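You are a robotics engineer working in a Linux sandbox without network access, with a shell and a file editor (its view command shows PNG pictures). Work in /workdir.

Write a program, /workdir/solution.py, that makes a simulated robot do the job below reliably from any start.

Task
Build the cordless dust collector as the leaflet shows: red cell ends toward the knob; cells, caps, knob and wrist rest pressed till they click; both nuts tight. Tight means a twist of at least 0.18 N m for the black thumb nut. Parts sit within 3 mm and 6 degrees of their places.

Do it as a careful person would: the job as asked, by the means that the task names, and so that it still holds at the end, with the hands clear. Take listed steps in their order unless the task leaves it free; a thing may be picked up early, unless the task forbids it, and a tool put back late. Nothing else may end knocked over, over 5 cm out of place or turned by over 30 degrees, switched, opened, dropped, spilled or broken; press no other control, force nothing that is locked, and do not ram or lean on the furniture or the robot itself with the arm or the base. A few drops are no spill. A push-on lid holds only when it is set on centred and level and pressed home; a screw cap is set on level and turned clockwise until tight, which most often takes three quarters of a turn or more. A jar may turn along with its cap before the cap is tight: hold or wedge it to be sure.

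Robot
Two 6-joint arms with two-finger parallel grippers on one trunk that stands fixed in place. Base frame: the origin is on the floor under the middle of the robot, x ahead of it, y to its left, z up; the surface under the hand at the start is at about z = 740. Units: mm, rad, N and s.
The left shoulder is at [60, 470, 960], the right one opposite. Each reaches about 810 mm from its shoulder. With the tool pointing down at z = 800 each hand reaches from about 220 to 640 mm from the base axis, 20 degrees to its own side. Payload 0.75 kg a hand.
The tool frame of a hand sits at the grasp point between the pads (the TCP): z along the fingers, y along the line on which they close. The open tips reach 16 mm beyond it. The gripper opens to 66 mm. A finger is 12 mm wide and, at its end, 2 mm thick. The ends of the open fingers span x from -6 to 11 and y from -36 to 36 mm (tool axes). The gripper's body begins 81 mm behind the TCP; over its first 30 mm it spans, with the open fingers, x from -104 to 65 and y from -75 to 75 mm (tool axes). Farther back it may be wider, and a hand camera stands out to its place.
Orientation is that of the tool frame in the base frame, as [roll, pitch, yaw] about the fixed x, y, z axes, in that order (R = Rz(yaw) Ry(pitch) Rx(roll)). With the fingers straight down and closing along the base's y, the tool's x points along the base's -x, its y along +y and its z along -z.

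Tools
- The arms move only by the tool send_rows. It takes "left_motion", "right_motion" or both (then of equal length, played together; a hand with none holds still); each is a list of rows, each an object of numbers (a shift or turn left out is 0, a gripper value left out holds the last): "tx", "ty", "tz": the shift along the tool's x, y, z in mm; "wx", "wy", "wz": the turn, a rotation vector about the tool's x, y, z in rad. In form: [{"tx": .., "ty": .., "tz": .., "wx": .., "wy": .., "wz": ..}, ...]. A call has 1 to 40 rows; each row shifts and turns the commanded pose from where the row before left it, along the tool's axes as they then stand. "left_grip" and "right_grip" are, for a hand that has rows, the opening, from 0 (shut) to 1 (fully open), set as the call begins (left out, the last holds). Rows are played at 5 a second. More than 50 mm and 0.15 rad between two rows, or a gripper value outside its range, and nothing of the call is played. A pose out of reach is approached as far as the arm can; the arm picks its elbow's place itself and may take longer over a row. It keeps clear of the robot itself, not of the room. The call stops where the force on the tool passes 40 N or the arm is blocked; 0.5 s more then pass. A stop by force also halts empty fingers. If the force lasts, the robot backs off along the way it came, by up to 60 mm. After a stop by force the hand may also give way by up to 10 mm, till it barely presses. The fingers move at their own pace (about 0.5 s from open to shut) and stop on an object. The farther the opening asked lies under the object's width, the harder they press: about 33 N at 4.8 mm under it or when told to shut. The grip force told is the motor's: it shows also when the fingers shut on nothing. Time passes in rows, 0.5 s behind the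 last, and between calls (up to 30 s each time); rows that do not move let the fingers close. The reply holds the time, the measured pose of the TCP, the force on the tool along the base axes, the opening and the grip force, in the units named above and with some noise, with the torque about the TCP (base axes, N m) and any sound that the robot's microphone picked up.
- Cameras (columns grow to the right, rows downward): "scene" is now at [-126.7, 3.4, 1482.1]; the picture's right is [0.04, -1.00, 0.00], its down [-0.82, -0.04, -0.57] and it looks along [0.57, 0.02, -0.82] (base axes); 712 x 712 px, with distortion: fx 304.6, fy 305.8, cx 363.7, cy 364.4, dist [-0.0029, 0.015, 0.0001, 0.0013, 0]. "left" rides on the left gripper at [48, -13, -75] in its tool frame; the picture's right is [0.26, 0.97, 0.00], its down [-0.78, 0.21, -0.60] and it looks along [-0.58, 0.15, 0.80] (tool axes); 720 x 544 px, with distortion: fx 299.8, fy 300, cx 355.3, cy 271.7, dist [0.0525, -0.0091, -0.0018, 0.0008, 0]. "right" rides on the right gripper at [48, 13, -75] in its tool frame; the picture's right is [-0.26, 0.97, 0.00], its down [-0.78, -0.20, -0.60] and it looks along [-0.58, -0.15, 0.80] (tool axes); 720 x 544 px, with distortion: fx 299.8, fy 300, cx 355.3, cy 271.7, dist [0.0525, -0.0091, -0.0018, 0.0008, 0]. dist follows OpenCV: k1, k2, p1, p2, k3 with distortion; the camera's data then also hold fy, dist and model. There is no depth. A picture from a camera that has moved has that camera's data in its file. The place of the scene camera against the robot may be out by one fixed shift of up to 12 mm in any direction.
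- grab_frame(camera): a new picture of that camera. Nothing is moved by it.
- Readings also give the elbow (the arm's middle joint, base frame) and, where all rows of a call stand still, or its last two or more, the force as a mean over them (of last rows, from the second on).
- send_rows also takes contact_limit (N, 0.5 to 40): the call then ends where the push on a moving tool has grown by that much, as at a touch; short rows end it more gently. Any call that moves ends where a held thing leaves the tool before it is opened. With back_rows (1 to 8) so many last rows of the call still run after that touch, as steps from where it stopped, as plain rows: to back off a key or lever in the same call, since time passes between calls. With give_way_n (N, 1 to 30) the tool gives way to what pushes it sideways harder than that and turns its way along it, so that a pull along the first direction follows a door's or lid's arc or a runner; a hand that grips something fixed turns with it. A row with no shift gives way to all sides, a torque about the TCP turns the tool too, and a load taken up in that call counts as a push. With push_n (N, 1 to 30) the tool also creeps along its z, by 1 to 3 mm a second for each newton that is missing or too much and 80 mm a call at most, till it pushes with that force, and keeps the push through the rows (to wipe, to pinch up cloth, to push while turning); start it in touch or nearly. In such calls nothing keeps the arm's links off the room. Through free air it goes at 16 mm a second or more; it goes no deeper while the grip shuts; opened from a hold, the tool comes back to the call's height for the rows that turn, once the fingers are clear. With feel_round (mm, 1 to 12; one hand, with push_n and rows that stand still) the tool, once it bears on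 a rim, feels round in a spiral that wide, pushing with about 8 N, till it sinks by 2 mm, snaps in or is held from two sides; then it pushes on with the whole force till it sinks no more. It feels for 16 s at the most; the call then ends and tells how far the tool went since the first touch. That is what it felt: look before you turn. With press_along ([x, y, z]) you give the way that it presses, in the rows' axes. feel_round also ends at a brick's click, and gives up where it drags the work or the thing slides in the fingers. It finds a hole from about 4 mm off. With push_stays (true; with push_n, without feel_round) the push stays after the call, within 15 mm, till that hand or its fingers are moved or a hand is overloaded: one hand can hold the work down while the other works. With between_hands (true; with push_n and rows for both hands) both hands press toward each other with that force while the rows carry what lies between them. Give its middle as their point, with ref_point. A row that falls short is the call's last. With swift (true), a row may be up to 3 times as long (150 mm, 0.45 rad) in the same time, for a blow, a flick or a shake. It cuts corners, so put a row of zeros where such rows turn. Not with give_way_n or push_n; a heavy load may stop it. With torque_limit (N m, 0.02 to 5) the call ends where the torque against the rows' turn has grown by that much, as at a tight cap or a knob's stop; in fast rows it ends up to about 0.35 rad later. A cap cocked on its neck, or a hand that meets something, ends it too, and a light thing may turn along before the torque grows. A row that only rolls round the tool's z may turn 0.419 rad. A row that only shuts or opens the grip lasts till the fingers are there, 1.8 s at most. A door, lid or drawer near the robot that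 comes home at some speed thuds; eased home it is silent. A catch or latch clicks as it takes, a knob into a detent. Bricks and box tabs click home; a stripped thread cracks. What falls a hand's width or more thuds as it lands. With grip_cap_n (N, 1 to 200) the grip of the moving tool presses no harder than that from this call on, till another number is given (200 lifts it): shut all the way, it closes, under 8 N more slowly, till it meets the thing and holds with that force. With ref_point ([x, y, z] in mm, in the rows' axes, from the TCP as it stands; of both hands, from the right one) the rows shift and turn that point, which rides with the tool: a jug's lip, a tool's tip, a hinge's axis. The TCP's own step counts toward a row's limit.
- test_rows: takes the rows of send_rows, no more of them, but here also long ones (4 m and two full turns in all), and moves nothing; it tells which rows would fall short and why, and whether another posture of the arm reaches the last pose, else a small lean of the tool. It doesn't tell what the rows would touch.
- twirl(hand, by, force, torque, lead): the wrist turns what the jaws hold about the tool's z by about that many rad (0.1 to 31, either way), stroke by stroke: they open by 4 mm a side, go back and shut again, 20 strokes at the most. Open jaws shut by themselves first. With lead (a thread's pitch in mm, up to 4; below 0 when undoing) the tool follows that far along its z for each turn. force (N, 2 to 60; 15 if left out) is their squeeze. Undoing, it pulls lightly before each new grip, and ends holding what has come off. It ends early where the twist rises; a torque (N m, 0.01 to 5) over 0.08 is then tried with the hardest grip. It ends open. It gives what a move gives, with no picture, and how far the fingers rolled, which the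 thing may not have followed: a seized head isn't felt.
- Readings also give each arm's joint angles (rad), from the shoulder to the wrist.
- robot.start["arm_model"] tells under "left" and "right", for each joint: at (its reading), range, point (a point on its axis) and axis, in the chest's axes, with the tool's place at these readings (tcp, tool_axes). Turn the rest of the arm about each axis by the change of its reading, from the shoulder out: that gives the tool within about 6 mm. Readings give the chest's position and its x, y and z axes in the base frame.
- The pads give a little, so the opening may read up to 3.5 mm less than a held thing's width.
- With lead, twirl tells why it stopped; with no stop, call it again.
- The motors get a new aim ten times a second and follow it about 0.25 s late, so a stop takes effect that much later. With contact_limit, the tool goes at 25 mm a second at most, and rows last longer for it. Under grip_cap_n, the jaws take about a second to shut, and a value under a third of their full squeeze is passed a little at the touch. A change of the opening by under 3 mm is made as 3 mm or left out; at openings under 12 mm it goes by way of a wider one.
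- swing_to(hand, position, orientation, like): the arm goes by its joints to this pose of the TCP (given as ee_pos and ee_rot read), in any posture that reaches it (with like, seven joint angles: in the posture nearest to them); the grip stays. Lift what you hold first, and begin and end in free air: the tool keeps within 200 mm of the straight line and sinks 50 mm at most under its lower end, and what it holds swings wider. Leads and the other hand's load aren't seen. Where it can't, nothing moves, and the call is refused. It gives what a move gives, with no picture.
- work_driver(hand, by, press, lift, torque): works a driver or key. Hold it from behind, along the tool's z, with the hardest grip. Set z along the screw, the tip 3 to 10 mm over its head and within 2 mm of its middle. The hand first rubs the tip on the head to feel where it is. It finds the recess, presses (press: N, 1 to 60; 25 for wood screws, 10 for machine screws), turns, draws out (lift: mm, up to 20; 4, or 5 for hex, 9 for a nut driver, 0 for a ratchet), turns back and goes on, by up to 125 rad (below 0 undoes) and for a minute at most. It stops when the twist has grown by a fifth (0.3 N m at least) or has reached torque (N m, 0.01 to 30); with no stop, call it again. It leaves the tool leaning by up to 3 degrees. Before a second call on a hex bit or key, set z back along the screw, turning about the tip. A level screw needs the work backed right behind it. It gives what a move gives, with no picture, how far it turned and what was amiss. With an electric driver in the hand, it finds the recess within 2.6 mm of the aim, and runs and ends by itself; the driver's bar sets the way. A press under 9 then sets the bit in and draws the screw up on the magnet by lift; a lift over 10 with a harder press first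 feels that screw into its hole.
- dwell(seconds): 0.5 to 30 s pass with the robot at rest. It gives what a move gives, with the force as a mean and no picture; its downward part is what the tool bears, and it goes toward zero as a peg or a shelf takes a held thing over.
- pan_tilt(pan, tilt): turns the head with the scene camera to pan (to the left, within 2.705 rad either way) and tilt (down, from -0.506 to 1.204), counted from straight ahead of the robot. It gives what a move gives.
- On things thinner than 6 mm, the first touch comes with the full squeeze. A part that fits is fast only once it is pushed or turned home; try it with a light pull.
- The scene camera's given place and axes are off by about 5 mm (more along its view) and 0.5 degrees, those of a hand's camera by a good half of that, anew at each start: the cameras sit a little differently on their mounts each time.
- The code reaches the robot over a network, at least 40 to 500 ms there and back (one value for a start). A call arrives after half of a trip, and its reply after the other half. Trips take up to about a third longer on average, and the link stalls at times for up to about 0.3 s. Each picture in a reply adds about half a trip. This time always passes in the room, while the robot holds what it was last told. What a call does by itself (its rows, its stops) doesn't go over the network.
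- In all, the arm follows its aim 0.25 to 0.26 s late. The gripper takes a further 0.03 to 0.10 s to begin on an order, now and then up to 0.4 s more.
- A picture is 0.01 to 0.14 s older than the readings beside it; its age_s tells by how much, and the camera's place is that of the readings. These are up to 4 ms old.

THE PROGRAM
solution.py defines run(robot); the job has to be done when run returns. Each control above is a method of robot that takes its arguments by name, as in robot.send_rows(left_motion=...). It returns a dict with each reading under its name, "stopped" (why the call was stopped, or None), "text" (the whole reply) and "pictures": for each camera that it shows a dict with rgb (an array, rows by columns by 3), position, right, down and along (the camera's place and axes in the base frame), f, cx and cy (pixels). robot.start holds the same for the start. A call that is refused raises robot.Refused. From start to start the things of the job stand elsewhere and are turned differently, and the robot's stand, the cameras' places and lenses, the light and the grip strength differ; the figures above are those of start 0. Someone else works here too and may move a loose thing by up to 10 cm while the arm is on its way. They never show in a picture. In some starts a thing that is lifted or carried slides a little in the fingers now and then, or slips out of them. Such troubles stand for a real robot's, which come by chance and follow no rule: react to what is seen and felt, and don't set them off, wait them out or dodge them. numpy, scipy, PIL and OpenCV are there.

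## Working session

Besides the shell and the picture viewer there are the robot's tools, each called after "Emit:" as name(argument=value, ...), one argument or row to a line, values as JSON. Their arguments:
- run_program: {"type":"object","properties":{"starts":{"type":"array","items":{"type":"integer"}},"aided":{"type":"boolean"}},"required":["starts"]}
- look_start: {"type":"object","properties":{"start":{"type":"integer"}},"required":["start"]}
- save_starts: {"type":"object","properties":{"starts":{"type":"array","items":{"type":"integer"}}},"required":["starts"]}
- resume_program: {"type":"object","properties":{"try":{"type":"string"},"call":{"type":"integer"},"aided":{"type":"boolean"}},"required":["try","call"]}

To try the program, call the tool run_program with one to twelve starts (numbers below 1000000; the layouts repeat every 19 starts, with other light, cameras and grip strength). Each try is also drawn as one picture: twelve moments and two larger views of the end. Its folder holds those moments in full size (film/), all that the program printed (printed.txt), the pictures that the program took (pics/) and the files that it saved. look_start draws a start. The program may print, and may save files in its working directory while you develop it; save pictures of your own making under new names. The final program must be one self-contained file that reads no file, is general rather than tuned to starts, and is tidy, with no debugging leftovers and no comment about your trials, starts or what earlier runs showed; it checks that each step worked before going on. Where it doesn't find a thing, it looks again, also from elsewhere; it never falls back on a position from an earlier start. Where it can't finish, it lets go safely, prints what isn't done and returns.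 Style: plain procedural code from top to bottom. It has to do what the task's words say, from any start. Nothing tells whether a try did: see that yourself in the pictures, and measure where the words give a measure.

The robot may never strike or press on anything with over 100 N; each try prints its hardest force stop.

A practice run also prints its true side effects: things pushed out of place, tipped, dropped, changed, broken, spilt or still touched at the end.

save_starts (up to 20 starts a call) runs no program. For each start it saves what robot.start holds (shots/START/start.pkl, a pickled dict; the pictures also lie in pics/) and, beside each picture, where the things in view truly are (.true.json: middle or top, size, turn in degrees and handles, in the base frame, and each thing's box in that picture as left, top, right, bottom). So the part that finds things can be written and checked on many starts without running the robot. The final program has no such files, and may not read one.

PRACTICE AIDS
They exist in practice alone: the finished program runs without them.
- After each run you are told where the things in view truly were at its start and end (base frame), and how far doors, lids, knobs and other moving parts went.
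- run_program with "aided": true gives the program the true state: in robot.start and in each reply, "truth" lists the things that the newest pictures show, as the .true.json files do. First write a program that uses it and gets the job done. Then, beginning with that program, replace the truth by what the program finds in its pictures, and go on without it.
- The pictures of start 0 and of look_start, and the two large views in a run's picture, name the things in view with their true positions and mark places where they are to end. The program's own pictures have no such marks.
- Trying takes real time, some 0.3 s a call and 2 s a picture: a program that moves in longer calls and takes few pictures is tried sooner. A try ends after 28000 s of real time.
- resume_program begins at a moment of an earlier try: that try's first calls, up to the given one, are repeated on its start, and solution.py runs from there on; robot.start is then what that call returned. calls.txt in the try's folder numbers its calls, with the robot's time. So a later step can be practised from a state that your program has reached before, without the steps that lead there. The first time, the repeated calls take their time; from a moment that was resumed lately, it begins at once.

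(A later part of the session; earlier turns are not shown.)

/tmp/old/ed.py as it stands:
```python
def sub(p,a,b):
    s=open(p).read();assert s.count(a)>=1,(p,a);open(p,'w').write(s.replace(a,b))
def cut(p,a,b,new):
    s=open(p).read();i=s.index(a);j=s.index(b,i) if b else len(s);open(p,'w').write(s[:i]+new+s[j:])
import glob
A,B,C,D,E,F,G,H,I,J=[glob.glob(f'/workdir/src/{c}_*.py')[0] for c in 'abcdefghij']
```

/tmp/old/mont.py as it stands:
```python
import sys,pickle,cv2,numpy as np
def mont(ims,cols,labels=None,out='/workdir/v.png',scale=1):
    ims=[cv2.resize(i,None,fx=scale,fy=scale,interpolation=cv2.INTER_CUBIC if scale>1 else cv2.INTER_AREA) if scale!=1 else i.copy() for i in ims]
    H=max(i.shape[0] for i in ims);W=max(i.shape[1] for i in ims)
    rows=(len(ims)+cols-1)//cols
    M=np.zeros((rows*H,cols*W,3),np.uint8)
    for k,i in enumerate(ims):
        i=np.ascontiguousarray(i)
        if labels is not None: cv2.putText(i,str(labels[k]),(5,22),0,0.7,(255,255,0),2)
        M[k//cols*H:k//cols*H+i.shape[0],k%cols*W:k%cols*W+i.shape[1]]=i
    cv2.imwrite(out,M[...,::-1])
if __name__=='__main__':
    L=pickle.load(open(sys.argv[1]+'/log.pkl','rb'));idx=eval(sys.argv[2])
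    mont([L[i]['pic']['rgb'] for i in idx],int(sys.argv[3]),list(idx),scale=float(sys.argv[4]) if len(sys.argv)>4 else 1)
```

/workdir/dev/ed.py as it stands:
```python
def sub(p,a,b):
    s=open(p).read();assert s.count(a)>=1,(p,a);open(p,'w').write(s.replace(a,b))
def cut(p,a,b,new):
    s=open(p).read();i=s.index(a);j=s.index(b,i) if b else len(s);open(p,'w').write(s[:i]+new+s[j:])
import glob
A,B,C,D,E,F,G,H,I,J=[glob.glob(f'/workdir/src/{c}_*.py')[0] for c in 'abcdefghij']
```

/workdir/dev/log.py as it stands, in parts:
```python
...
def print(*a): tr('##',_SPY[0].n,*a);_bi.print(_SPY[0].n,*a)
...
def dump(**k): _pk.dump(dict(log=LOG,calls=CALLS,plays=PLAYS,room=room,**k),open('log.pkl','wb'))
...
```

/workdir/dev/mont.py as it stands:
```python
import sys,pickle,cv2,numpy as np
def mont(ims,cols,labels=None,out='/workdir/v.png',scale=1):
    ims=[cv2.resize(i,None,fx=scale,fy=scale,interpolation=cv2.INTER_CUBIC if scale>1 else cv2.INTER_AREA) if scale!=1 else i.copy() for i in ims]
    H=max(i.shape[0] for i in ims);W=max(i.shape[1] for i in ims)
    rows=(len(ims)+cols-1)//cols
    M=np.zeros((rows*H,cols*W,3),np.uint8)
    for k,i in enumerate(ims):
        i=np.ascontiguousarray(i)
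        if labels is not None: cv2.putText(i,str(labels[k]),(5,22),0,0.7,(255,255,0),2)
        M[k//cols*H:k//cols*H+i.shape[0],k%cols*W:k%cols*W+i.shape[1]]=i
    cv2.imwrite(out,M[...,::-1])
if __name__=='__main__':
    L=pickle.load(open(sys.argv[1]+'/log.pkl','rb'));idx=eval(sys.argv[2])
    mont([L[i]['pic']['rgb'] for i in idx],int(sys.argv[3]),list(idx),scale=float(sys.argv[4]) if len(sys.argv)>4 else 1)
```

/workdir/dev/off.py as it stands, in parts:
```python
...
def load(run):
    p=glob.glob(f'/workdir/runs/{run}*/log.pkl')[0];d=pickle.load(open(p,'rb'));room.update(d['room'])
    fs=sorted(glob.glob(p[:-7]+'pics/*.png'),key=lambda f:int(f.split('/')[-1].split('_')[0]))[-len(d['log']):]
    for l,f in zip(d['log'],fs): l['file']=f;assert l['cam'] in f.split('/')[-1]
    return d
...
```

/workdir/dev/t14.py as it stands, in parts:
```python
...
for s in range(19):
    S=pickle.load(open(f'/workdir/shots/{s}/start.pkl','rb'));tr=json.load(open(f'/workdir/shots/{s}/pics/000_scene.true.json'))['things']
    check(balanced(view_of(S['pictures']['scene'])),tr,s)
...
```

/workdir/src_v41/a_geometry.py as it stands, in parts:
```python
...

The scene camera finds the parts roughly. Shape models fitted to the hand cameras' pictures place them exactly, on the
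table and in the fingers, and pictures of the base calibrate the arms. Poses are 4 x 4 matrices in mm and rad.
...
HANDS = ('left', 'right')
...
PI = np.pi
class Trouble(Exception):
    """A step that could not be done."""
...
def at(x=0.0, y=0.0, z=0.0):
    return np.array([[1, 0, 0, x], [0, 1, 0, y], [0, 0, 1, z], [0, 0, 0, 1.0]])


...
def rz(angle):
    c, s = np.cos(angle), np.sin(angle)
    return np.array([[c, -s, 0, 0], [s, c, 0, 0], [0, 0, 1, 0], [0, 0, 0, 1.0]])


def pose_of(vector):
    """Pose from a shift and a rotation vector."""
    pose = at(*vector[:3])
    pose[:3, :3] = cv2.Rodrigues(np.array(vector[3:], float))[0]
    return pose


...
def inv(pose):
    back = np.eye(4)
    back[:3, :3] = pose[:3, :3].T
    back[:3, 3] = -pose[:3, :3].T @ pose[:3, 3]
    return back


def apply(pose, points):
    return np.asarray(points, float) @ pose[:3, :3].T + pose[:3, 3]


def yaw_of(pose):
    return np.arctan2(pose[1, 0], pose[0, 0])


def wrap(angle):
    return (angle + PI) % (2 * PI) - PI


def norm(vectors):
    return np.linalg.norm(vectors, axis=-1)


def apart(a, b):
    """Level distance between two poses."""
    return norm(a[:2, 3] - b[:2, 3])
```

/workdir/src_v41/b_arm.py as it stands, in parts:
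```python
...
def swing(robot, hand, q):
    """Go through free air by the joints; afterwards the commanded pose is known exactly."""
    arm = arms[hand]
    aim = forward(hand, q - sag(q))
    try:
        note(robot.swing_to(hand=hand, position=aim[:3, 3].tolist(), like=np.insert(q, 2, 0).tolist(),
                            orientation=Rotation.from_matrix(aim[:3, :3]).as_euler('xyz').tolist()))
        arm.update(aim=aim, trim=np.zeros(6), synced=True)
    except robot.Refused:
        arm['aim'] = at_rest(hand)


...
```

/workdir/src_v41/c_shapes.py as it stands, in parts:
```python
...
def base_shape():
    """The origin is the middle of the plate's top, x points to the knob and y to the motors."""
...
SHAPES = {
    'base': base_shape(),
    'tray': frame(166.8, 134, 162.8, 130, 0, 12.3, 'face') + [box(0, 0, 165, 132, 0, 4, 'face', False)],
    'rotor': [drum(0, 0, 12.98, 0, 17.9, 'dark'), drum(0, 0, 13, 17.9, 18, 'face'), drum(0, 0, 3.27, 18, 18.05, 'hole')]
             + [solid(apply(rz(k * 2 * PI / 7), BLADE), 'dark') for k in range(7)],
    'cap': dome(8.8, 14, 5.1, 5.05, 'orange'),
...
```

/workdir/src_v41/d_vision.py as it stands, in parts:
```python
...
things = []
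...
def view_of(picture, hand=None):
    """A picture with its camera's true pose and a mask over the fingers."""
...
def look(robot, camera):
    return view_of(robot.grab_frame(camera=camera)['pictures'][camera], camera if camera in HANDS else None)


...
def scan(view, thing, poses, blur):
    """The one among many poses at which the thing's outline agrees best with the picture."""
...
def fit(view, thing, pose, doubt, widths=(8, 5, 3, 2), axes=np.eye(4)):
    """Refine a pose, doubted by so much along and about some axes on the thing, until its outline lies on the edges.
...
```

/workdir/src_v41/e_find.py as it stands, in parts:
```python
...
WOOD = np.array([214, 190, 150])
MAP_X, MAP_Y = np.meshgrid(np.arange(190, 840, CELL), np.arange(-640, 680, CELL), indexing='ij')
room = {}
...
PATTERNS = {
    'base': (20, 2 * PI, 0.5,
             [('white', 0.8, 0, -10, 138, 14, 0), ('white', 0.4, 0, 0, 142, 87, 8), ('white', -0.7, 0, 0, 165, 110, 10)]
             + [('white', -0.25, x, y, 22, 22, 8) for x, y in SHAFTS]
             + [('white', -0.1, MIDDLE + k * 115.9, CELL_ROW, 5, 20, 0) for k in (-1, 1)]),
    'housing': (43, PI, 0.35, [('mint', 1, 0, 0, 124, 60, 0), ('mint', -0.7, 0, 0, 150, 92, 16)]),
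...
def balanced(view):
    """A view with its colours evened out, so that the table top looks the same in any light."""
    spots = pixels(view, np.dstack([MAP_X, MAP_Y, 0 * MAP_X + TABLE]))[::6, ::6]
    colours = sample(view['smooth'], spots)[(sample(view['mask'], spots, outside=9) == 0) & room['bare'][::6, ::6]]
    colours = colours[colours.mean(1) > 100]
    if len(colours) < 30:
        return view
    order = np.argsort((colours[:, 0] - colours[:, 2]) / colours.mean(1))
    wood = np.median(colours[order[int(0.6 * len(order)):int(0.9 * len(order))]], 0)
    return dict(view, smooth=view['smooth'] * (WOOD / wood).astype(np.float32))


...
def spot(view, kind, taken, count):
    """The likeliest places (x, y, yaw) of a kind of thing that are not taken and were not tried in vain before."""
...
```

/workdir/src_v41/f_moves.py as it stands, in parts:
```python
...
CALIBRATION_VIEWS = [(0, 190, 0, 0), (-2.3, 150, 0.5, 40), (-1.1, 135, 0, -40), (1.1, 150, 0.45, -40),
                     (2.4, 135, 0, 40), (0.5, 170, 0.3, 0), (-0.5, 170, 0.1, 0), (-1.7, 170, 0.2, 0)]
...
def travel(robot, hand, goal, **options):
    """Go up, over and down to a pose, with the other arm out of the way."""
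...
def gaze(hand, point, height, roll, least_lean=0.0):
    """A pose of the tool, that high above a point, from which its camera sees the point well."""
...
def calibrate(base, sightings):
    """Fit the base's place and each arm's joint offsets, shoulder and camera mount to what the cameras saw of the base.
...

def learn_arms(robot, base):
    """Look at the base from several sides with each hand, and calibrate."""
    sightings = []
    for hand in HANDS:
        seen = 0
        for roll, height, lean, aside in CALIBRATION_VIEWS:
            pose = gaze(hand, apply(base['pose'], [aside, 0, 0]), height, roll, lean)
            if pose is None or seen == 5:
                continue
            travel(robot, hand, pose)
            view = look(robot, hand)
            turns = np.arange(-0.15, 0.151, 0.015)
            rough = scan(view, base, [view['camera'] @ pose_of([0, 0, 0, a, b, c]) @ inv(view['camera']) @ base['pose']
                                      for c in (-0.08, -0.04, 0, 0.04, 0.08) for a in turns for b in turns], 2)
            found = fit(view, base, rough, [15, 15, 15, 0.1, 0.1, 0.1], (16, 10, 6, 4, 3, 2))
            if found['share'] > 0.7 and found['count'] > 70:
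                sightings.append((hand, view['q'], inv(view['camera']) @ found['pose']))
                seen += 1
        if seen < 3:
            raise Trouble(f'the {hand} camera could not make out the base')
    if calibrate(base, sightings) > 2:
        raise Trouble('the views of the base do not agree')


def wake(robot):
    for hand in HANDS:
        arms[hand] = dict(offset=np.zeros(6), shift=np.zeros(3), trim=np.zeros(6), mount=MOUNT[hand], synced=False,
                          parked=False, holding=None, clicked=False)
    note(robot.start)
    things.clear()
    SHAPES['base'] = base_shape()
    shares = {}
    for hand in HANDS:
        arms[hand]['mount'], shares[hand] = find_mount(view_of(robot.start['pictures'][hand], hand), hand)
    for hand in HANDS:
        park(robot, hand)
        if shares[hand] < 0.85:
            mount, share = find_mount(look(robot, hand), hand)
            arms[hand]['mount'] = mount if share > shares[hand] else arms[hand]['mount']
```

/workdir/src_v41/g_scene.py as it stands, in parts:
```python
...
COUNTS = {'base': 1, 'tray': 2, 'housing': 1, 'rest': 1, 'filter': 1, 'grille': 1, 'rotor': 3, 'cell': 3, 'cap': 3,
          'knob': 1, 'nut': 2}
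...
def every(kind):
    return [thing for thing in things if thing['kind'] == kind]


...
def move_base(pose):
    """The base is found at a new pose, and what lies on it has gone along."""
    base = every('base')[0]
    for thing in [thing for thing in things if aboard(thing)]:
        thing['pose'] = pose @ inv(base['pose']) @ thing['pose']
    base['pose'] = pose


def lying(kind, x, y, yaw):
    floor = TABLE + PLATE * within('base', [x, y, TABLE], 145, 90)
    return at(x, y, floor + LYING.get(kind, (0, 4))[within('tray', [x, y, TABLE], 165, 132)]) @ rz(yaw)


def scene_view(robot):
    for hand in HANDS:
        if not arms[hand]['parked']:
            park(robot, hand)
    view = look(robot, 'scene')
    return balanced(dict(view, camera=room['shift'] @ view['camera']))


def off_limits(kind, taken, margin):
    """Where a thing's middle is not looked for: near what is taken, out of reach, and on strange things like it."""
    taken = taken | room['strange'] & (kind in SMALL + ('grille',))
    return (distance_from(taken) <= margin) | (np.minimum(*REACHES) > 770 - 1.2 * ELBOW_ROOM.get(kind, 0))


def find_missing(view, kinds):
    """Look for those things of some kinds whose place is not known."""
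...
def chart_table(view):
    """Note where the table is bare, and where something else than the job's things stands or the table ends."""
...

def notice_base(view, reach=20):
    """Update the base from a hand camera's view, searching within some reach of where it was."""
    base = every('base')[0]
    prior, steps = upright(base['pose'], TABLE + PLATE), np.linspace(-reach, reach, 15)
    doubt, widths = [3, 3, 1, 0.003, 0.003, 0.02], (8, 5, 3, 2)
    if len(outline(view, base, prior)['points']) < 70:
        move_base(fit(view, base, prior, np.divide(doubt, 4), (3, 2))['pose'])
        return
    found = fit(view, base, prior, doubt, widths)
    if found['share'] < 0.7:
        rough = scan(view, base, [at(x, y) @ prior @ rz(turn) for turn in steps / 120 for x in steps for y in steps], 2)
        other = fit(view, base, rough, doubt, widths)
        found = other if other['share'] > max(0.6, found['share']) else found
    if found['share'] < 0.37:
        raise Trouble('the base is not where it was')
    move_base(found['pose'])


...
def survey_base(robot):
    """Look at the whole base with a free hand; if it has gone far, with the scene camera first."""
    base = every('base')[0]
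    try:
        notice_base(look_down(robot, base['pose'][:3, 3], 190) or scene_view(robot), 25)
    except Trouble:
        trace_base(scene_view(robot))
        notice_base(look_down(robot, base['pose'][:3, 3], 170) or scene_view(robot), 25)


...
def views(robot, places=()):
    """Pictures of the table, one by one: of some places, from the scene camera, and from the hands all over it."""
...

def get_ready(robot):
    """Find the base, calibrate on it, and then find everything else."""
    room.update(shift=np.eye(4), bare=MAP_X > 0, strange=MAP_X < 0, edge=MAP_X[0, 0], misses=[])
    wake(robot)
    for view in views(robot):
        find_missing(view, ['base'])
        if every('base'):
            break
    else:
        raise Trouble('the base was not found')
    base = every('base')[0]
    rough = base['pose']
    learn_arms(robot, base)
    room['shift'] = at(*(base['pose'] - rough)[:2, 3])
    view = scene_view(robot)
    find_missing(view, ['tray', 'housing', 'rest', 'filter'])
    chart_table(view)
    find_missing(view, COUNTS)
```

View /workdir/v.png

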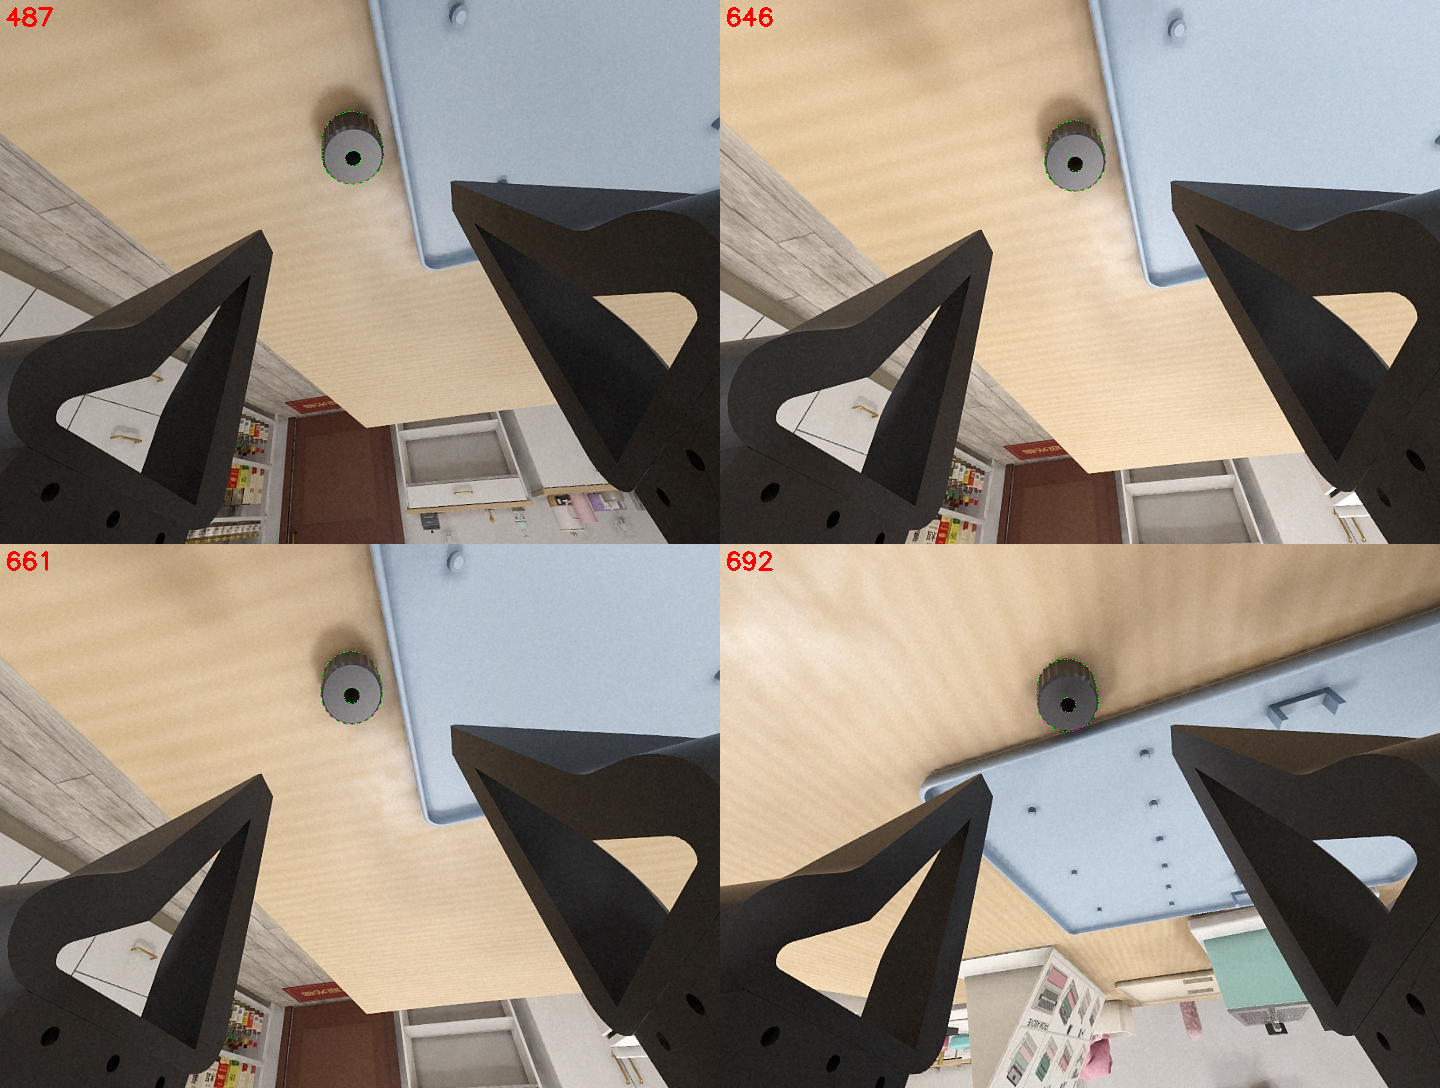

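```bash
cd /workdir; ls shots | tr '\n' ' '; echo; ls shots/0 shots/0/pics 2>/dev/null; grep -l "shots" dev/*.py | tr '\n' ' '; echo; for f in runs/04[01]_*/trace.txt; do grep -B1 '^STROKE' $f | grep 'push 4' | sed "s|^|${f:5:11} |" | cut -c1-110; done
```

```text
0 1 10 11 12 13 14 15 16 17 18 2 3 4 45 5 50 51 6 7 8 9 
shots/0:
pics
start.pkl

shots/0/pics:
000_left.json
000_left.png
000_left.true.json
000_right.json
000_right.png
000_right.true.json
000_scene.json
000_scene.png
000_scene.true.json
dev/fing.py dev/lay.py dev/t1.py dev/t14.py dev/t15.py dev/t2.py dev/t22.py dev/t3.py 
040_start57   push 4 457 [0.2 1.3 5.1] -> [0.3 1.4 5.0] F [0.2 0.8 17.3]
040_start57   push 4 666 [-0.8 -1.3 5.6] -> [-0.8 -1.4 5.6] F [0.2 1.3 16.8]
040_start58   push 4 468 [-0.3 0.1 4.6] -> [-0.4 0.2 4.6] F [5.2 -4.7 15.5]
040_start58   push 4 674 [-0.9 -1.8 5.6] -> [-0.9 -1.8 5.6] F [-5.1 -10.6 15.4]
040_start59   push 4 512 [-0.3 0.4 5.4] -> [-0.3 0.5 5.5] F [-3.2 2.5 11.3]
040_start59   push 4 761 [-0.2 -0.6 6.9] -> [-0.2 -0.6 6.8] F [0.1 0.1 13.5]
040_start61   push 4 472 [-1.1 -0.2 5.8] -> [-0.7 -0.1 5.8] F [2.0 2.4 12.4]
040_start61   push 4 767 [-1.0 -0.2 5.4] -> [-1.0 -0.1 5.3] F [-2.2 -0.9 14.9]
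040_start63   push 4 619 [-2.0 0.6 7.7] -> [-2.2 0.9 7.7] F [-7.2 4.0 24.4]
040_start63   push 4 746 [-2.4 -1.0 5.9] -> [-2.6 -1.2 5.9] F [-0.8 1.1 10.9]
040_start66   push 4 475 [-1.2 -1.3 6.7] -> [-1.3 -1.4 6.8] F [-2.9 -2.4 15.7]
040_start66   push 4 835 [-0.9 -1.8 4.9] -> [-0.9 -2.0 4.9] F [-4.4 -7.2 14.1]
040_start71   push 4 470 [0.9 0.8 5.4] -> [1.0 0.9 5.5] F [-5.6 5.6 17.6]
040_start71   push 4 600 [-0.5 -1.2 6.9] -> [-0.4 -1.3 6.9] F [-9.5 -8.7 16.7]
040_start72   push 4 464 [-1.5 -1.9 6.5] -> [-1.6 -1.9 6.5] F [-3.6 -5.9 15.4]
040_start72   push 4 597 [-0.7 -1.8 5.8] -> [-0.6 -1.8 5.7] F [-6.4 -6.6 16.2]
040_start73   push 4 450 [-1.0 -1.5 6.7] -> [-0.6 -1.0 6.5] F [-6.0 -9.7 13.8]
040_start73   push 4 577 [-0.9 -1.0 7.1] -> [-0.8 -0.9 7.0] F [-1.7 -1.2 16.2]
040_start75   push 4 485 [-2.0 -1.4 6.6] -> [-2.1 -1.4 6.6] F [-8.9 -15.4 15.0]
040_start75   push 4 616 [-2.0 -0.9 5.8] -> [-2.0 -0.9 5.7] F [-3.6 -3.0 22.7]
041_start60   push 4 471 [-1.4 -1.9 6.4] -> [-1.2 -1.7 6.3] F [-8.3 -11.7 14.3]
041_start60   push 4 671 [-0.6 -2.0 2.1] -> [-0.5 -2.0 2.0] F [-4.5 -10.8 12.1]
041_start62   push 4 473 [-0.6 0.3 5.7] -> [-0.6 0.4 5.7] F [-5.5 5.7 13.6]
041_start62   push 4 736 [0.1 -0.8 6.2] -> [0.2 -0.9 6.1] F [1.8 1.7 16.0]
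041_start64   push 4 453 [-1.2 -1.4 5.1] -> [-1.2 -1.3 5.0] F [3.4 4.8 14.7]
041_start64   push 4 589 [-0.1 3.4 8.0] -> [0.9 4.3 7.8] F [-8.5 -9.7 27.7]
041_start64   push 4 667 [-0.7 3.9 4.7] -> [-0.6 3.9 4.6] F [1.0 3.0 14.3]
041_start65   push 4 535 [-1.9 0.1 6.3] -> [-1.8 -0.1 6.2] F [-9.6 7.9 16.0]
041_start67   push 4 494 [-0.6 0.5 6.1] -> [-0.5 0.4 6.0] F [-8.8 6.4 14.3]
041_start67   push 4 874 [-0.6 -1.3 5.9] -> [-0.6 -1.4 6.0] F [1.0 4.0 14.7]
041_start69   push 4 531 [-1.0 0.8 5.9] -> [-1.0 0.9 5.9] F [0.9 -0.9 15.5]
041_start69   push 4 724 [-0.6 -1.6 6.8] -> [-0.6 -1.7 6.8] F [-3.6 -9.2 16.2]
041_start70   push 4 540 [-0.6 0.9 6.1] -> [-0.6 0.9 6.1] F [1.3 -0.2 19.7]
041_start70   push 4 718 [0.0 -0.3 5.1] -> [0.2 -0.2 4.7] F [-0.7 -2.6 12.4]
041_start74   push 4 520 [0.4 0.6 5.5] -> [0.5 0.6 5.4] F [-1.4 0.8 23.9]
041_start74   push 4 662 [-0.3 -1.3 2.8] -> [-0.1 -1.3 2.8] F [0.7 3.5 14.8]
041_start76   push 4 462 [0.1 0.8 5.4] -> [0.1 0.8 5.4] F [-2.5 2.3 20.8]
041_start76   push 4 599 [-0.0 -1.8 3.3] -> [-0.1 -1.9 3.1] F [-4.9 -4.2 13.8]
041_start80   push 4 478 [-1.2 -0.2 6.2] -> [-0.3 0.4 6.0] F [-3.6 -2.5 12.8]
041_start80   push 4 850 [-1.0 -0.0 5.7] -> [-0.9 -0.1 5.6] F [-4.6 -8.4 14.4]
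041_start82   push 4 611 [0.8 1.5 6.3] -> [0.9 1.5 6.3] F [2.3 0.1 18.0]
041_start82   push 4 745 [-2.5 -1.5 6.2] -> [-2.5 -1.5 6.2] F [-9.0 -12.8 14.4]
```

Emit:
save_starts(
  starts=[1000,1001,1002,1003,1004,1005,1006,1007,1008,1009,1010,1011,1012,1013,1014,1015,1016,1017,1018,1019],
)

```text
shots/1000: start.pkl, pics/000_scene.true.json, pics/000_right.true.json, pics/000_left.true.json
shots/1001: start.pkl, pics/000_scene.true.json, pics/000_right.true.json, pics/000_left.true.json
shots/1002: start.pkl, pics/000_scene.true.json, pics/000_right.true.json, pics/000_left.true.json
shots/1003: start.pkl, pics/000_scene.true.json, pics/000_right.true.json, pics/000_left.true.json
shots/1004: start.pkl, pics/000_scene.true.json, pics/000_right.true.json, pics/000_left.true.json
shots/1005: start.pkl, pics/000_scene.true.json, pics/000_right.true.json, pics/000_left.true.json
shots/1006: start.pkl, pics/000_scene.true.json, pics/000_right.true.json, pics/000_left.true.json
shots/1007: start.pkl, pics/000_scene.true.json, pics/000_right.true.json, pics/000_left.true.json
shots/1008: start.pkl, pics/000_scene.true.json, pics/000_right.true.json, pics/000_left.true.json
shots/1009: start.pkl, pics/000_scene.true.json, pics/000_right.true.json, pics/000_left.true.json
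shots/1010: start.pkl, pics/000_scene.true.json, pics/000_right.true.json, pics/000_left.true.json
shots/1011: start.pkl, pics/000_scene.true.json, pics/000_right.true.json, pics/000_left.true.json
shots/1012: start.pkl, pics/000_scene.true.json, pics/000_right.true.json, pics/000_left.true.json
shots/1013: start.pkl, pics/000_scene.true.json, pics/000_right.true.json, pics/000_left.true.json
shots/1014: start.pkl, pics/000_scene.true.json, pics/000_right.true.json, pics/000_left.true.json
shots/1015: start.pkl, pics/000_scene.true.json, pics/000_right.true.json, pics/000_left.true.json
shots/1016: start.pkl, pics/000_scene.true.json, pics/000_right.true.json, pics/000_left.true.json
shots/1017: start.pkl, pics/000_scene.true.json, pics/000_right.true.json, pics/000_left.true.json
shots/1018: start.pkl, pics/000_scene.true.json, pics/000_right.true.json, pics/000_left.true.json
shots/1019: start.pkl, pics/000_scene.true.json, pics/000_right.true.json, pics/000_left.true.json
```

Emit:
save_starts(
  starts=[1020,1021,1022,1023,1024,1025,1026,1027,1028,1029,1030,1031,1032,1033,1034,1035,1036,1037,1038,1039],
)

```text
shots/1020: start.pkl, pics/000_scene.true.json, pics/000_right.true.json, pics/000_left.true.json
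shots/1021: start.pkl, pics/000_scene.true.json, pics/000_right.true.json, pics/000_left.true.json
shots/1022: start.pkl, pics/000_scene.true.json, pics/000_right.true.json, pics/000_left.true.json
shots/1023: start.pkl, pics/000_scene.true.json, pics/000_right.true.json, pics/000_left.true.json
shots/1024: start.pkl, pics/000_scene.true.json, pics/000_right.true.json, pics/000_left.true.json
shots/1025: start.pkl, pics/000_scene.true.json, pics/000_right.true.json, pics/000_left.true.json
shots/1026: start.pkl, pics/000_scene.true.json, pics/000_right.true.json, pics/000_left.true.json
shots/1027: start.pkl, pics/000_scene.true.json, pics/000_right.true.json, pics/000_left.true.json
shots/1028: start.pkl, pics/000_scene.true.json, pics/000_right.true.json, pics/000_left.true.json
shots/1029: start.pkl, pics/000_scene.true.json, pics/000_right.true.json, pics/000_left.true.json
shots/1030: start.pkl, pics/000_scene.true.json, pics/000_right.true.json, pics/000_left.true.json
shots/1031: start.pkl, pics/000_scene.true.json, pics/000_right.true.json, pics/000_left.true.json
shots/1032: start.pkl, pics/000_scene.true.json, pics/000_right.true.json, pics/000_left.true.json
shots/1033: start.pkl, pics/000_scene.true.json, pics/000_right.true.json, pics/000_left.true.json
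shots/1034: start.pkl, pics/000_scene.true.json, pics/000_right.true.json, pics/000_left.true.json
shots/1035: start.pkl, pics/000_scene.true.json, pics/000_right.true.json, pics/000_left.true.json
shots/1036: start.pkl, pics/000_scene.true.json, pics/000_right.true.json, pics/000_left.true.json
shots/1037: start.pkl, pics/000_scene.true.json, pics/000_right.true.json, pics/000_left.true.json
shots/1038: start.pkl, pics/000_scene.true.json, pics/000_right.true.json, pics/000_left.true.json
shots/1039: start.pkl, pics/000_scene.true.json, pics/000_right.true.json, pics/000_left.true.json
```

```bash
cd /workdir/dev; cat t22.py; python3 - <<'EOF'
import json
print(json.dumps(json.load(open('/workdir/shots/1000/pics/000_scene.true.json')))[:700])
EOF
```

```text
from off import *
D=pickle.load(open('D12.pkl','rb'))
np.set_printoptions(precision=0)
for s in D:
    v=dict(D[s][0]);v['smooth']=cv2.GaussianBlur(v['rgb'].astype(np.float32),(0,0),0.6)
    def col(x,y,z=745,r=4):
        return np.median(sample(v['smooth'],pixels(v,np.array([[[x+a,y+b,z] for a in np.linspace(-r,r,7) for b in np.linspace(-r,r,7)]],float))).reshape(-1,3),0)
    tr=json.load(open(f'/workdir/shots/{s%19}/pics/000_scene.true.json'))['things'];g={t['name']:t['centre'] for t in tr}
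    F=g['pleated filter'];G=g['collector grille'];W=g['wrist rest'];H=g['fan housing']
    P=col(80,0,840,60);w=col(W[0]+200,W[1]-200,740,20);k=P.mean()/P
    def uv(c): c=c*k;l=c.mean()+10;return f'({c.mean()/w[1]:.2f} {100*(c[0]-c[1])/l:3.0f},{100*(c[1]-c[2])/l:3.0f})'
    print(s,'plat',P,'wood',w,uv(w),'woodL',uv(col(G[0],G[1]+170,740,10)),'beige',uv(col((F[0]+G[0])/2+2,F[1])),'grille',uv(col(G[0],G[1]+50,754,15)),'blue',uv(col(W[0]+125,W[1]+30)),'mint',uv(col(H[0]-42,H[1],790,5)),'pink',uv(col(W[0],W[1],790,10)))
{"time_s": 0.0, "things": [{"name": "collector base", "centre": [442.0, -28.0, 793.0], "size": [290.0, 180.0, 107.0], "yaw": 4.0, "tilt": 0, "foot_top_z": [740.0, 847.0], "box": [336, 373, 420, 487]}, {"name": "fan rotor", "centre": [700.0, -345.0, 749.0], "size": [60.0, 62.0, 18.0], "yaw": 95.0, "tilt": 0, "foot_top_z": [740.0, 758.0], "box": [468, 349, 489, 364]}, {"name": "fan rotor", "centre": [597.0, -309.0, 753.0], "size": [60.0, 62.0, 18.0], "yaw": -90.0, "tilt": 0, "foot_top_z": [744.0, 762.0], "box": [464, 373, 486, 390]}, {"name": "fan rotor", "centre": [597.0, -397.0, 753.0], "size": [60.0, 62.0, 18.0], "yaw": -90.0, "tilt": 0, "foot_top_z": [744.0, 762.0], "box": [496, 373, 519, 
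```

```bash
cd /workdir/dev; cat > mkD.py <<'EOF'
from off import *
import os
D={}
for r in sorted(glob.glob('/workdir/runs/*_start*')):
    s=int(r.split('start')[-1].split('_')[0]) if r.split('start')[-1].split('_')[0].isdigit() else None
    if s is None or s in D or not os.path.exists(r+'/log.pkl'): continue
    try:
        d=load(r.split('/')[-1]+'/../'+r.split('/')[-1]) if 0 else None
        p=pickle.load(open(r+'/log.pkl','rb'))
        fs=sorted(glob.glob(r+'/pics/*.png'),key=lambda f:int(f.split('/')[-1].split('_')[0]))[-len(p['log']):]
        l,f=[(l,f) for l,f in zip(p['log'],fs) if l['cam']=='scene'][0]
        if l['n']>10 or 'scene' not in f: continue
        v={k:l['view'][k] for k in ('position','right','down','along','f','fy','cx','cy','dist')};v['rgb']=np.ascontiguousarray(cv2.imread(f)[...,::-1]);D[s]=v
    except Exception as e: print(r,repr(e)[:80])
for s in range(1000,1040):
    D[s]=pickle.load(open(f'/workdir/shots/{s}/start.pkl','rb'))['pictures']['scene']
pickle.dump(D,open('D42.pkl','wb'));print(sorted(D))
EOF
python3 mkD.py 2>&1 | tail -5
cat > e63.py <<'EOF'
import sys; sys.path.insert(0,'/workdir/dev')
from ed import *
sub(E,'''    """A view with its colours evened out, so that the table top looks the same in any light."""''','''    """A view with its colours evened out, so that the table looks the same in any light and glaring white is white."""''')
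sub(E,'''    return dict(view, smooth=view['smooth'] * (WOOD / wood).astype(np.float32))
''','''    evened, clipped = view['smooth'] * (WOOD / wood).astype(np.float32), np.clip((view['smooth'] - 240) / 12, 0, 1)
    return dict(view, smooth=evened + clipped * (evened.max(2, keepdims=True) - evened))
''')
EOF
python3 e63.py
cat > t56.py <<'EOF'
from off import *
D=pickle.load(open('D42.pkl','rb'))
PATTERNS['base']=(20,2*PI,0.1,PATTERNS['base'][3])
for s in list(D)[int(sys.argv[1])::2]:
    room.update(shift=np.eye(4), bare=MAP_X > 0, strange=MAP_X < 0, edge=MAP_X[0, 0], misses=[]);things.clear()
    T=[t for t in json.load(open(f'/workdir/shots/{s%19}/pics/000_scene.true.json'))['things'] if t['name']=='collector base'][0]
    v=balanced(view_of(D[s]));out=[];base=dict(kind='base')
    for x,y,yaw in spot(v,'base',off_limits('base',MAP_X<0,5),3):
        for half in (0,PI):
            f=fit(v,base,lying('base',x,y,yaw+half),[5,5,3,.001,.001,.05],(4,3,2))
            e=norm(f['pose'][:2,3]-T['centre'][:2]);ey=np.degrees(wrap(yaw_of(f['pose'])-np.radians(T['yaw'])))
            out.append(f"{'*' if e<20 and abs(ey)<5 else ''}{f['share']:.2f}/{f['count']}")
    print(s,' '.join(out),flush=True)
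EOF
(python3 t56.py 0 > /tmp/a.txt & python3 t56.py 1 > /tmp/b.txt; wait); sort -n /tmp/a.txt /tmp/b.txt
```

```text
/workdir/runs/030_start0 KeyError('cam')
/workdir/runs/031_start0 IndexError('list index out of range')
/workdir/runs/032_start0 KeyError('cam')
/workdir/runs/033_start0 KeyError('cam')
[39, 40, 41, 42, 43, 44, 45, 46, 47, 48, 49, 50, 51, 55, 57, 58, 59, 60, 61, 62, 63, 64, 65, 66, 67, 68, 69, 70, 71, 72, 73, 74, 75, 76, 80, 82, 1000, 1001, 1002, 1003, 1004, 1005, 1006, 1007, 1008, 1009, 1010, 1011, 1012, 1013, 1014, 1015, 1016, 1017, 1018, 1019, 1020, 1021, 1022, 1023, 1024, 1025, 1026, 1027, 1028, 1029, 1030, 1031, 1032, 1033, 1034, 1035, 1036, 1037, 1038, 1039]
39 *0.96/136 0.44/62 0.08/8 0.07/7 0.20/23 0.17/21
40 *0.97/163 0.38/69 0.18/26 0.16/22 0.19/25 0.12/16
41 *0.96/151 0.43/64 0.14/16 0.13/16 0.13/19 0.12/16
42 *0.97/143 0.45/70 0.14/18 0.13/16 0.23/23 0.21/20
43 *0.92/143 0.43/64 0.28/37 0.13/18 0.16/20 0.09/12
44 *0.95/127 0.38/51 0.17/14 0.27/22 0.19/20 0.16/18
45 *0.97/182 0.35/63 0.20/25 0.11/15 0.23/31 0.11/15
46 *0.96/155 0.32/59 0.17/25 0.10/16 0.19/32 0.13/20
47 *0.90/152 0.37/64 0.19/29 0.17/24 0.17/24 0.09/13
48 *0.89/121 0.49/58 0.27/36 0.10/12 0.25/34 0.17/24
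49 *0.96/121 0.38/50 0.23/13 0.25/14 0.28/25 0.13/12
50 *0.95/128 0.41/55 0.20/23 0.17/18 0.20/21 0.19/20
51 *0.95/161 0.32/55 0.27/30 0.26/27 0.13/16 0.13/17
55 *0.97/142 0.37/52 0.23/34 0.21/30 0.21/21 0.31/32
57 *0.90/165 0.32/58 0.11/17 0.12/19 0.22/31 0.14/20
58 *0.95/167 0.43/75 0.23/31 0.19/30 0.13/18 0.17/22
59 *0.93/123 0.41/61 0.19/21 0.13/15 0.12/12 0.17/16
60 *0.90/129 0.45/60 0.18/19 0.17/18 0.20/25 0.15/17
61 *0.92/119 0.43/58 0.18/22 0.13/13 0.11/12 0.12/12
62 *0.94/143 0.44/70 0.21/30 0.18/23 0.17/25 0.20/34
63 *0.95/113 0.35/42 0.14/10 0.21/15 0.19/18 0.16/16
64 *0.97/162 0.41/63 0.17/18 0.10/12 0.15/18 0.22/27
65 *0.93/141 0.43/71 0.11/14 0.10/14 0.17/25 0.16/24
66 *0.94/138 0.43/67 0.22/28 0.21/26 0.12/12 0.06/6
67 *0.96/134 0.44/54 0.26/24 0.22/22 0.19/21 0.15/18
68 *0.97/135 0.34/48 0.31/32 0.29/27 0.25/30 0.28/34
69 *0.96/134 0.41/49 0.13/12 0.11/11 0.19/14 0.28/20
70 *0.95/126 0.40/50 0.23/18 0.26/21 0.18/17 0.21/21
71 *0.91/157 0.30/51 0.18/24 0.10/14 0.19/26 0.19/29
72 *0.96/154 0.39/59 0.17/21 0.17/19 0.23/30 0.19/25
73 *0.87/106 0.32/42 0.17/15 0.12/11 0.19/19 0.16/18
74 *0.95/148 0.36/54 0.26/27 0.21/22 0.35/50 0.33/50
75 *0.91/115 0.32/42 0.24/24 0.14/13 0.17/15 0.16/15
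76 *0.97/117 0.35/44 0.19/18 0.16/15 0.18/10 0.20/12
80 *0.88/118 0.35/49 0.15/17 0.15/15 0.22/23 0.15/16
82 *0.97/135 0.39/54 0.20/18 0.27/26 0.18/20 0.12/14
1000 *0.85/153 0.43/75 0.15/20 0.14/18 0.12/13 0.06/7
1001 *0.91/124 0.32/45 0.17/20 0.15/19 0.21/26 0.12/16
1002 *0.95/124 0.37/46 0.27/29 0.20/22 0.22/24 0.19/19
1003 *0.80/117 0.34/45 0.28/30 0.18/21 0.15/17 0.15/16
1004 *0.91/150 0.30/48 0.21/26 0.11/13 0.23/29 0.27/38
1005 *0.90/145 0.32/49 0.17/25 0.15/24 0.24/40 0.19/31
1006 *0.96/139 0.34/50 0.19/22 0.12/13 0.11/11 0.06/6
1007 *0.93/133 0.38/53 0.16/19 0.14/17 0.22/28 0.21/26
1008 0.95/126 0.42/53 0.30/35 0.37/41 0.05/5 0.06/5
1009 *0.85/138 0.36/59 0.23/31 0.17/22 0.14/15 0.09/9
1010 *0.89/147 0.39/61 0.14/22 0.11/16 0.09/13 0.13/18
1011 *0.82/97 0.41/55 0.25/26 0.18/17 0.14/14 0.13/12
1012 *0.87/104 0.51/56 0.24/21 0.13/13 0.23/25 0.19/19
1013 *0.97/171 0.30/51 0.25/36 0.14/21 0.25/34 0.30/41
1014 *0.75/129 0.28/47 0.20/24 0.14/16 0.30/40 0.26/37
1015 *0.85/144 0.38/68 0.23/39 0.19/31 0.13/20 0.11/16
1016 *0.86/124 0.33/49 0.21/27 0.23/31 0.27/37 0.26/37
1017 *0.78/120 0.42/59 0.22/34 0.17/26 0.29/34 0.30/36
1018 *0.88/112 0.27/36 0.22/22 0.17/18 0.18/20 0.23/26
1019 *0.85/139 0.36/57 0.14/18 0.16/18 0.13/14 0.08/9
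1020 *0.83/137 0.31/50 0.19/27 0.13/19 0.14/23 0.22/37
1021 *0.94/147 0.37/58 0.22/27 0.20/26 0.21/28 0.18/22
1022 *0.84/124 0.30/42 0.19/18 0.15/15 0.26/34 0.28/39
1023 *0.93/126 0.35/44 0.19/17 0.12/11 0.31/34 0.31/34
1024 *0.87/110 0.30/34 0.25/27 0.19/22 0.20/24 0.24/28
1025 *0.95/153 0.33/54 0.16/19 0.20/23 0.18/23 0.13/16
1026 *0.95/158 0.34/56 0.08/11 0.12/17 0.19/27 0.15/21
1027 *0.78/112 0.34/46 0.14/20 0.22/32 0.26/31 0.15/19
1028 *0.86/103 0.44/56 0.21/20 0.14/14 0.19/21 0.14/15
1029 *0.88/127 0.40/55 0.16/20 0.19/24 0.15/18 0.08/10
1030 *0.70/115 0.32/58 0.19/25 0.14/18 0.22/31 0.13/18
1031 *0.85/119 0.43/62 0.20/25 0.24/30 0.15/17 0.15/19
1032 0.90/126 0.35/51 0.27/30 0.15/16 0.18/20 0.19/23
1033 *0.79/138 0.21/34 0.19/22 0.17/20 0.20/31 0.15/25
1034 *0.92/124 0.44/60 0.21/26 0.14/17 0.25/33 0.18/22
1035 *0.82/121 0.37/55 0.26/35 0.23/29 0.12/12 0.05/5
1036 *0.62/91 0.37/55 0.24/26 0.12/14 0.19/25 0.19/28
1037 *0.84/120 0.35/52 0.21/28 0.25/32 0.28/31 0.14/17
1038 *0.91/110 0.46/51 0.21/18 0.19/18 0.12/9 0.10/8
1039 *0.94/163 0.27/48 0.16/23 0.13/19 0.18/27 0.20/29
```

```bash
cd /workdir/dev; cat > e64.py <<'EOF'
import sys; sys.path.insert(0,'/workdir/dev')
from ed import *
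sub(E,'''    """A view with its colours evened out, so that the table looks the same in any light and glaring white is white."""''','''    """A view with its colours evened out: the table looks the same in any light, and glaring white stays white."""''')
sub(E,"'base': (20, 2 * PI, 0.5,","'base': (20, 2 * PI, 0.1,")
cut(F,"def learn_arms(","def wake(",'''def sight_base(view, base):
    """Fit the base in the view of a hand that is not calibrated yet."""
    turns, seen = np.arange(-0.15, 0.151, 0.015), inv(view['camera']) @ base['pose']
    rough = scan(view, base, [view['camera'] @ pose_of([0, 0, 0, a, b, c]) @ seen
                              for c in (-0.08, -0.04, 0, 0.04, 0.08) for a in turns for b in turns], 2)
    return fit(view, base, rough, [15, 15, 15, 0.1, 0.1, 0.1], (16, 10, 6, 4, 3, 2))


def learn_arms(robot, base):
    """Look at the base from several sides with each hand, and calibrate."""
    sightings = []
    for hand in HANDS:
        seen = 0
        for roll, height, lean, aside in CALIBRATION_VIEWS:
            pose = gaze(hand, apply(base['pose'], [aside, 0, 0]), height, roll, lean)
            if pose is None or seen == 5:
                continue
            travel(robot, hand, pose)
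            view = look(robot, hand)
            found = sight_base(view, base)
            if found['share'] > 0.7 and found['count'] > 70:
                sightings.append((hand, view['q'], inv(view['camera']) @ found['pose']))
                seen += 1
        if seen < 3:
            raise Trouble(f'the {hand} camera could not make out the base')
    if calibrate(base, sightings) > 2:
        raise Trouble('the views of the base do not agree')


''')
cut(G,"def get_ready(","    rough = base['pose']",'''def find_base(robot):
    """Look for the base until its outline shows where the colours suggest it."""
    for view in views(robot):
        for x, y, yaw in spot(view, 'base', off_limits('base', MAP_X < 0, 5), 3):
            for turn in (0, PI):
                base = dict(kind='base', pose=lying('base', x, y, yaw + turn))
                if view['hand']:
                    found = sight_base(view, base)
                else:
                    found = fit(view, base, base['pose'], [5, 5, 3, 0.001, 0.001, 0.05], (4, 3, 2))
                if found['share'] > 0.65 and found['count'] > 70:
                    return base
    raise Trouble('the base was not found')


def get_ready(robot):
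    """Find the base, calibrate on it, and then find everything else."""
    room.update(shift=np.eye(4), bare=MAP_X > 0, strange=MAP_X < 0, edge=MAP_X[0, 0], misses=[])
    wake(robot)
    base = find_base(robot)
    things.append(base)
''')
cut(G,"def notice_base(","    base = every","""def notice_base(view, reach=20, trust=0.012):
    \"\"\"Update the base from a hand camera's view, searching within some reach of where it was.

    Another place has to agree better than the old one by so much more for each millimetre between them.
    \"\"\"
""")
sub(G,"""        found = other if other['share'] > max(0.6, found['share']) else found
""","""        margin = trust * (5 + apart(other['pose'], found['pose']))
        found = other if other['share'] > max(0.6, found['share'] + margin) else found
""")
sub(G,"or scene_view(robot), 25)","or scene_view(robot), 25, 0.002)")
EOF
python3 e64.py
cat > t57.py <<'EOF'
from off import *
D=pickle.load(open('D42.pkl','rb'))
N={'fan rotor':'rotor','fan housing':'housing','pleated filter':'filter','collector grille':'grille','rotor cap':'cap','battery cell':'cell','black thumb nut':'nut','wrist rest':'rest','speed knob':'knob'}
for s in list(D)[int(sys.argv[1])::2]:
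    room.update(shift=np.eye(4), bare=MAP_X > 0, strange=MAP_X < 0, edge=MAP_X[0, 0], misses=[]);things.clear();SHAPES['base']=base_shape()
    TT=json.load(open(f'/workdir/shots/{s%19}/pics/000_scene.true.json'))['things'];T=[t for t in TT if t['name']=='collector base'][0]
    v0=view_of(D[s]);v=balanced(v0)
    x,y,yaw=spot(v,'base',off_limits('base',MAP_X<0,5),1)[0]
    things.append(dict(kind='base',pose=at(*T['centre'][:2],760)@rz(np.radians(T['yaw']))))
    room['shift']=at(T['centre'][0]-x,T['centre'][1]-y)
    v=balanced(dict(v0,camera=room['shift']@v0['camera']))
    find_missing(v, ['tray', 'housing', 'rest', 'filter']);chart_table(v);find_missing(v, COUNTS)
    out=[]
    for k in COUNTS:
        if len(every(k))<COUNTS[k]: out.append(f'{k}:{len(every(k))}')
    for t in TT:
        k=N.get(t['name'])
        if k and every(k):
            e=min(norm(o['pose'][:2,3]-t['centre'][:2]) for o in every(k))
            if e>17: out.append(f'{k}~{e:.0f}')
    print(s,room['shift'][:2,3],'edge',room['edge'],' '.join(out),flush=True)
EOF
(python3 t57.py 0 > /tmp/a.txt & python3 t57.py 1 > /tmp/b.txt; wait); sort -n /tmp/a.txt /tmp/b.txt
```

```text
39 [-3.  0.] edge 272.0 
40 [-5.  4.] edge 218.0 
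41 [12. -4.] edge 220.0 nut~54
42 [-2. -7.] edge 270.0 
43 [-5. -7.] edge 268.0 
44 [-2. -7.] edge 266.0 housing~18
45 [-14.   5.] edge 270.0 
46 [-16.   5.] edge 216.0 
47 [0. 5.] edge 272.0 
48 [-13.  -1.] edge 316.0 
49 [-7. 12.] edge 318.0 
50 [-2. -8.] edge 268.0 
51 [-2. -6.] edge 220.0 
55 [-3. -3.] edge 222.0 grille~20
57 [-5.  0.] edge 220.0 
58 [-1.  0.] edge 268.0 
59 [-13.  -8.] edge 220.0 
60 [-14.  10.] edge 222.0 
61 [0. 3.] edge 270.0 
62 [7. 3.] edge 272.0 
63 [-18.  -7.] edge 268.0 
64 [-2.  3.] edge 268.0 
65 [ 10. -13.] edge 222.0 
66 [-8.  1.] edge 270.0 
67 [7. 7.] edge 320.0 
68 [5. 2.] edge 320.0 rest:0
69 [-10.   6.] edge 268.0 
70 [-18.  -6.] edge 216.0 
71 [-5. -2.] edge 222.0 
72 [-5. -3.] edge 224.0 
73 [ 5. -7.] edge 228.0 
74 [1. 9.] edge 222.0 
75 [-5.  0.] edge 274.0 
76 [1. 2.] edge 224.0 grille~21
80 [12. -9.] edge 272.0 
82 [-12.  -9.] edge 268.0 
1000 [10.  0.] edge 270.0 housing:0
1001 [ -6. -10.] edge 220.0 rotor~168
1002 [7. 2.] edge 230.0 
1003 [-1. -7.] edge 224.0 rotor~152 rotor~153 rotor~150 housing~86 filter~77 grille~652 cell~204 cell~118 cell~44
1004 [5. 1.] edge 226.0 
1005 [-9.  1.] edge 220.0 
1006 [-7. -6.] edge 272.0 rotor~157 housing~73 filter~59
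1007 [ -1. -10.] edge 224.0 
1008 [-11.  22.] edge 268.0 
1009 [-9. -8.] edge 216.0 
1010 [-4. -4.] edge 222.0 rotor~203
1011 [10. -3.] edge 272.0 
1012 [-1. -3.] edge 268.0 
1013 [ 6. -3.] edge 272.0 rotor~91
1014 [2. 1.] edge 270.0 housing~34
1015 [ -4. -11.] edge 224.0 
1016 [-10.   5.] edge 270.0 
1017 [-13.   7.] edge 314.0 rotor~115 housing~36
1018 [ 7. -6.] edge 320.0 
1019 [8. 8.] edge 272.0 
1020 [6. 8.] edge 226.0 rotor~166
1021 [-1. -6.] edge 222.0 
1022 [ 7. -9.] edge 222.0 housing:0
1023 [-3. -1.] edge 224.0 
1024 [ 9. -3.] edge 224.0 
1025 [-7.  8.] edge 270.0 nut~104
1026 [-11.   0.] edge 228.0 
1027 [-11. -10.] edge 272.0 housing~68 filter~40
1028 [-13.  -2.] edge 220.0 rotor~174 rotor~231 grille~695
1029 [-8. -8.] edge 216.0 rotor~210 nut~56
1030 [-4. -3.] edge 268.0 housing~34
1031 [-25.   1.] edge 266.0 rotor~127 housing~22
1032 [-14. -15.] edge 272.0 rotor~110 rotor~25 rotor~110 housing~21 cell~52
1033 [-14.  -3.] edge 270.0 housing:0
1034 [ 0. -5.] edge 224.0 
1035 [ 6. -9.] edge 272.0 housing~20
1036 [-9. 13.] edge 318.0 housing:0
1037 [1. 0.] edge 320.0 housing:0
1038 [-2.  2.] edge 270.0 
1039 [4. 2.] edge 226.0 
```

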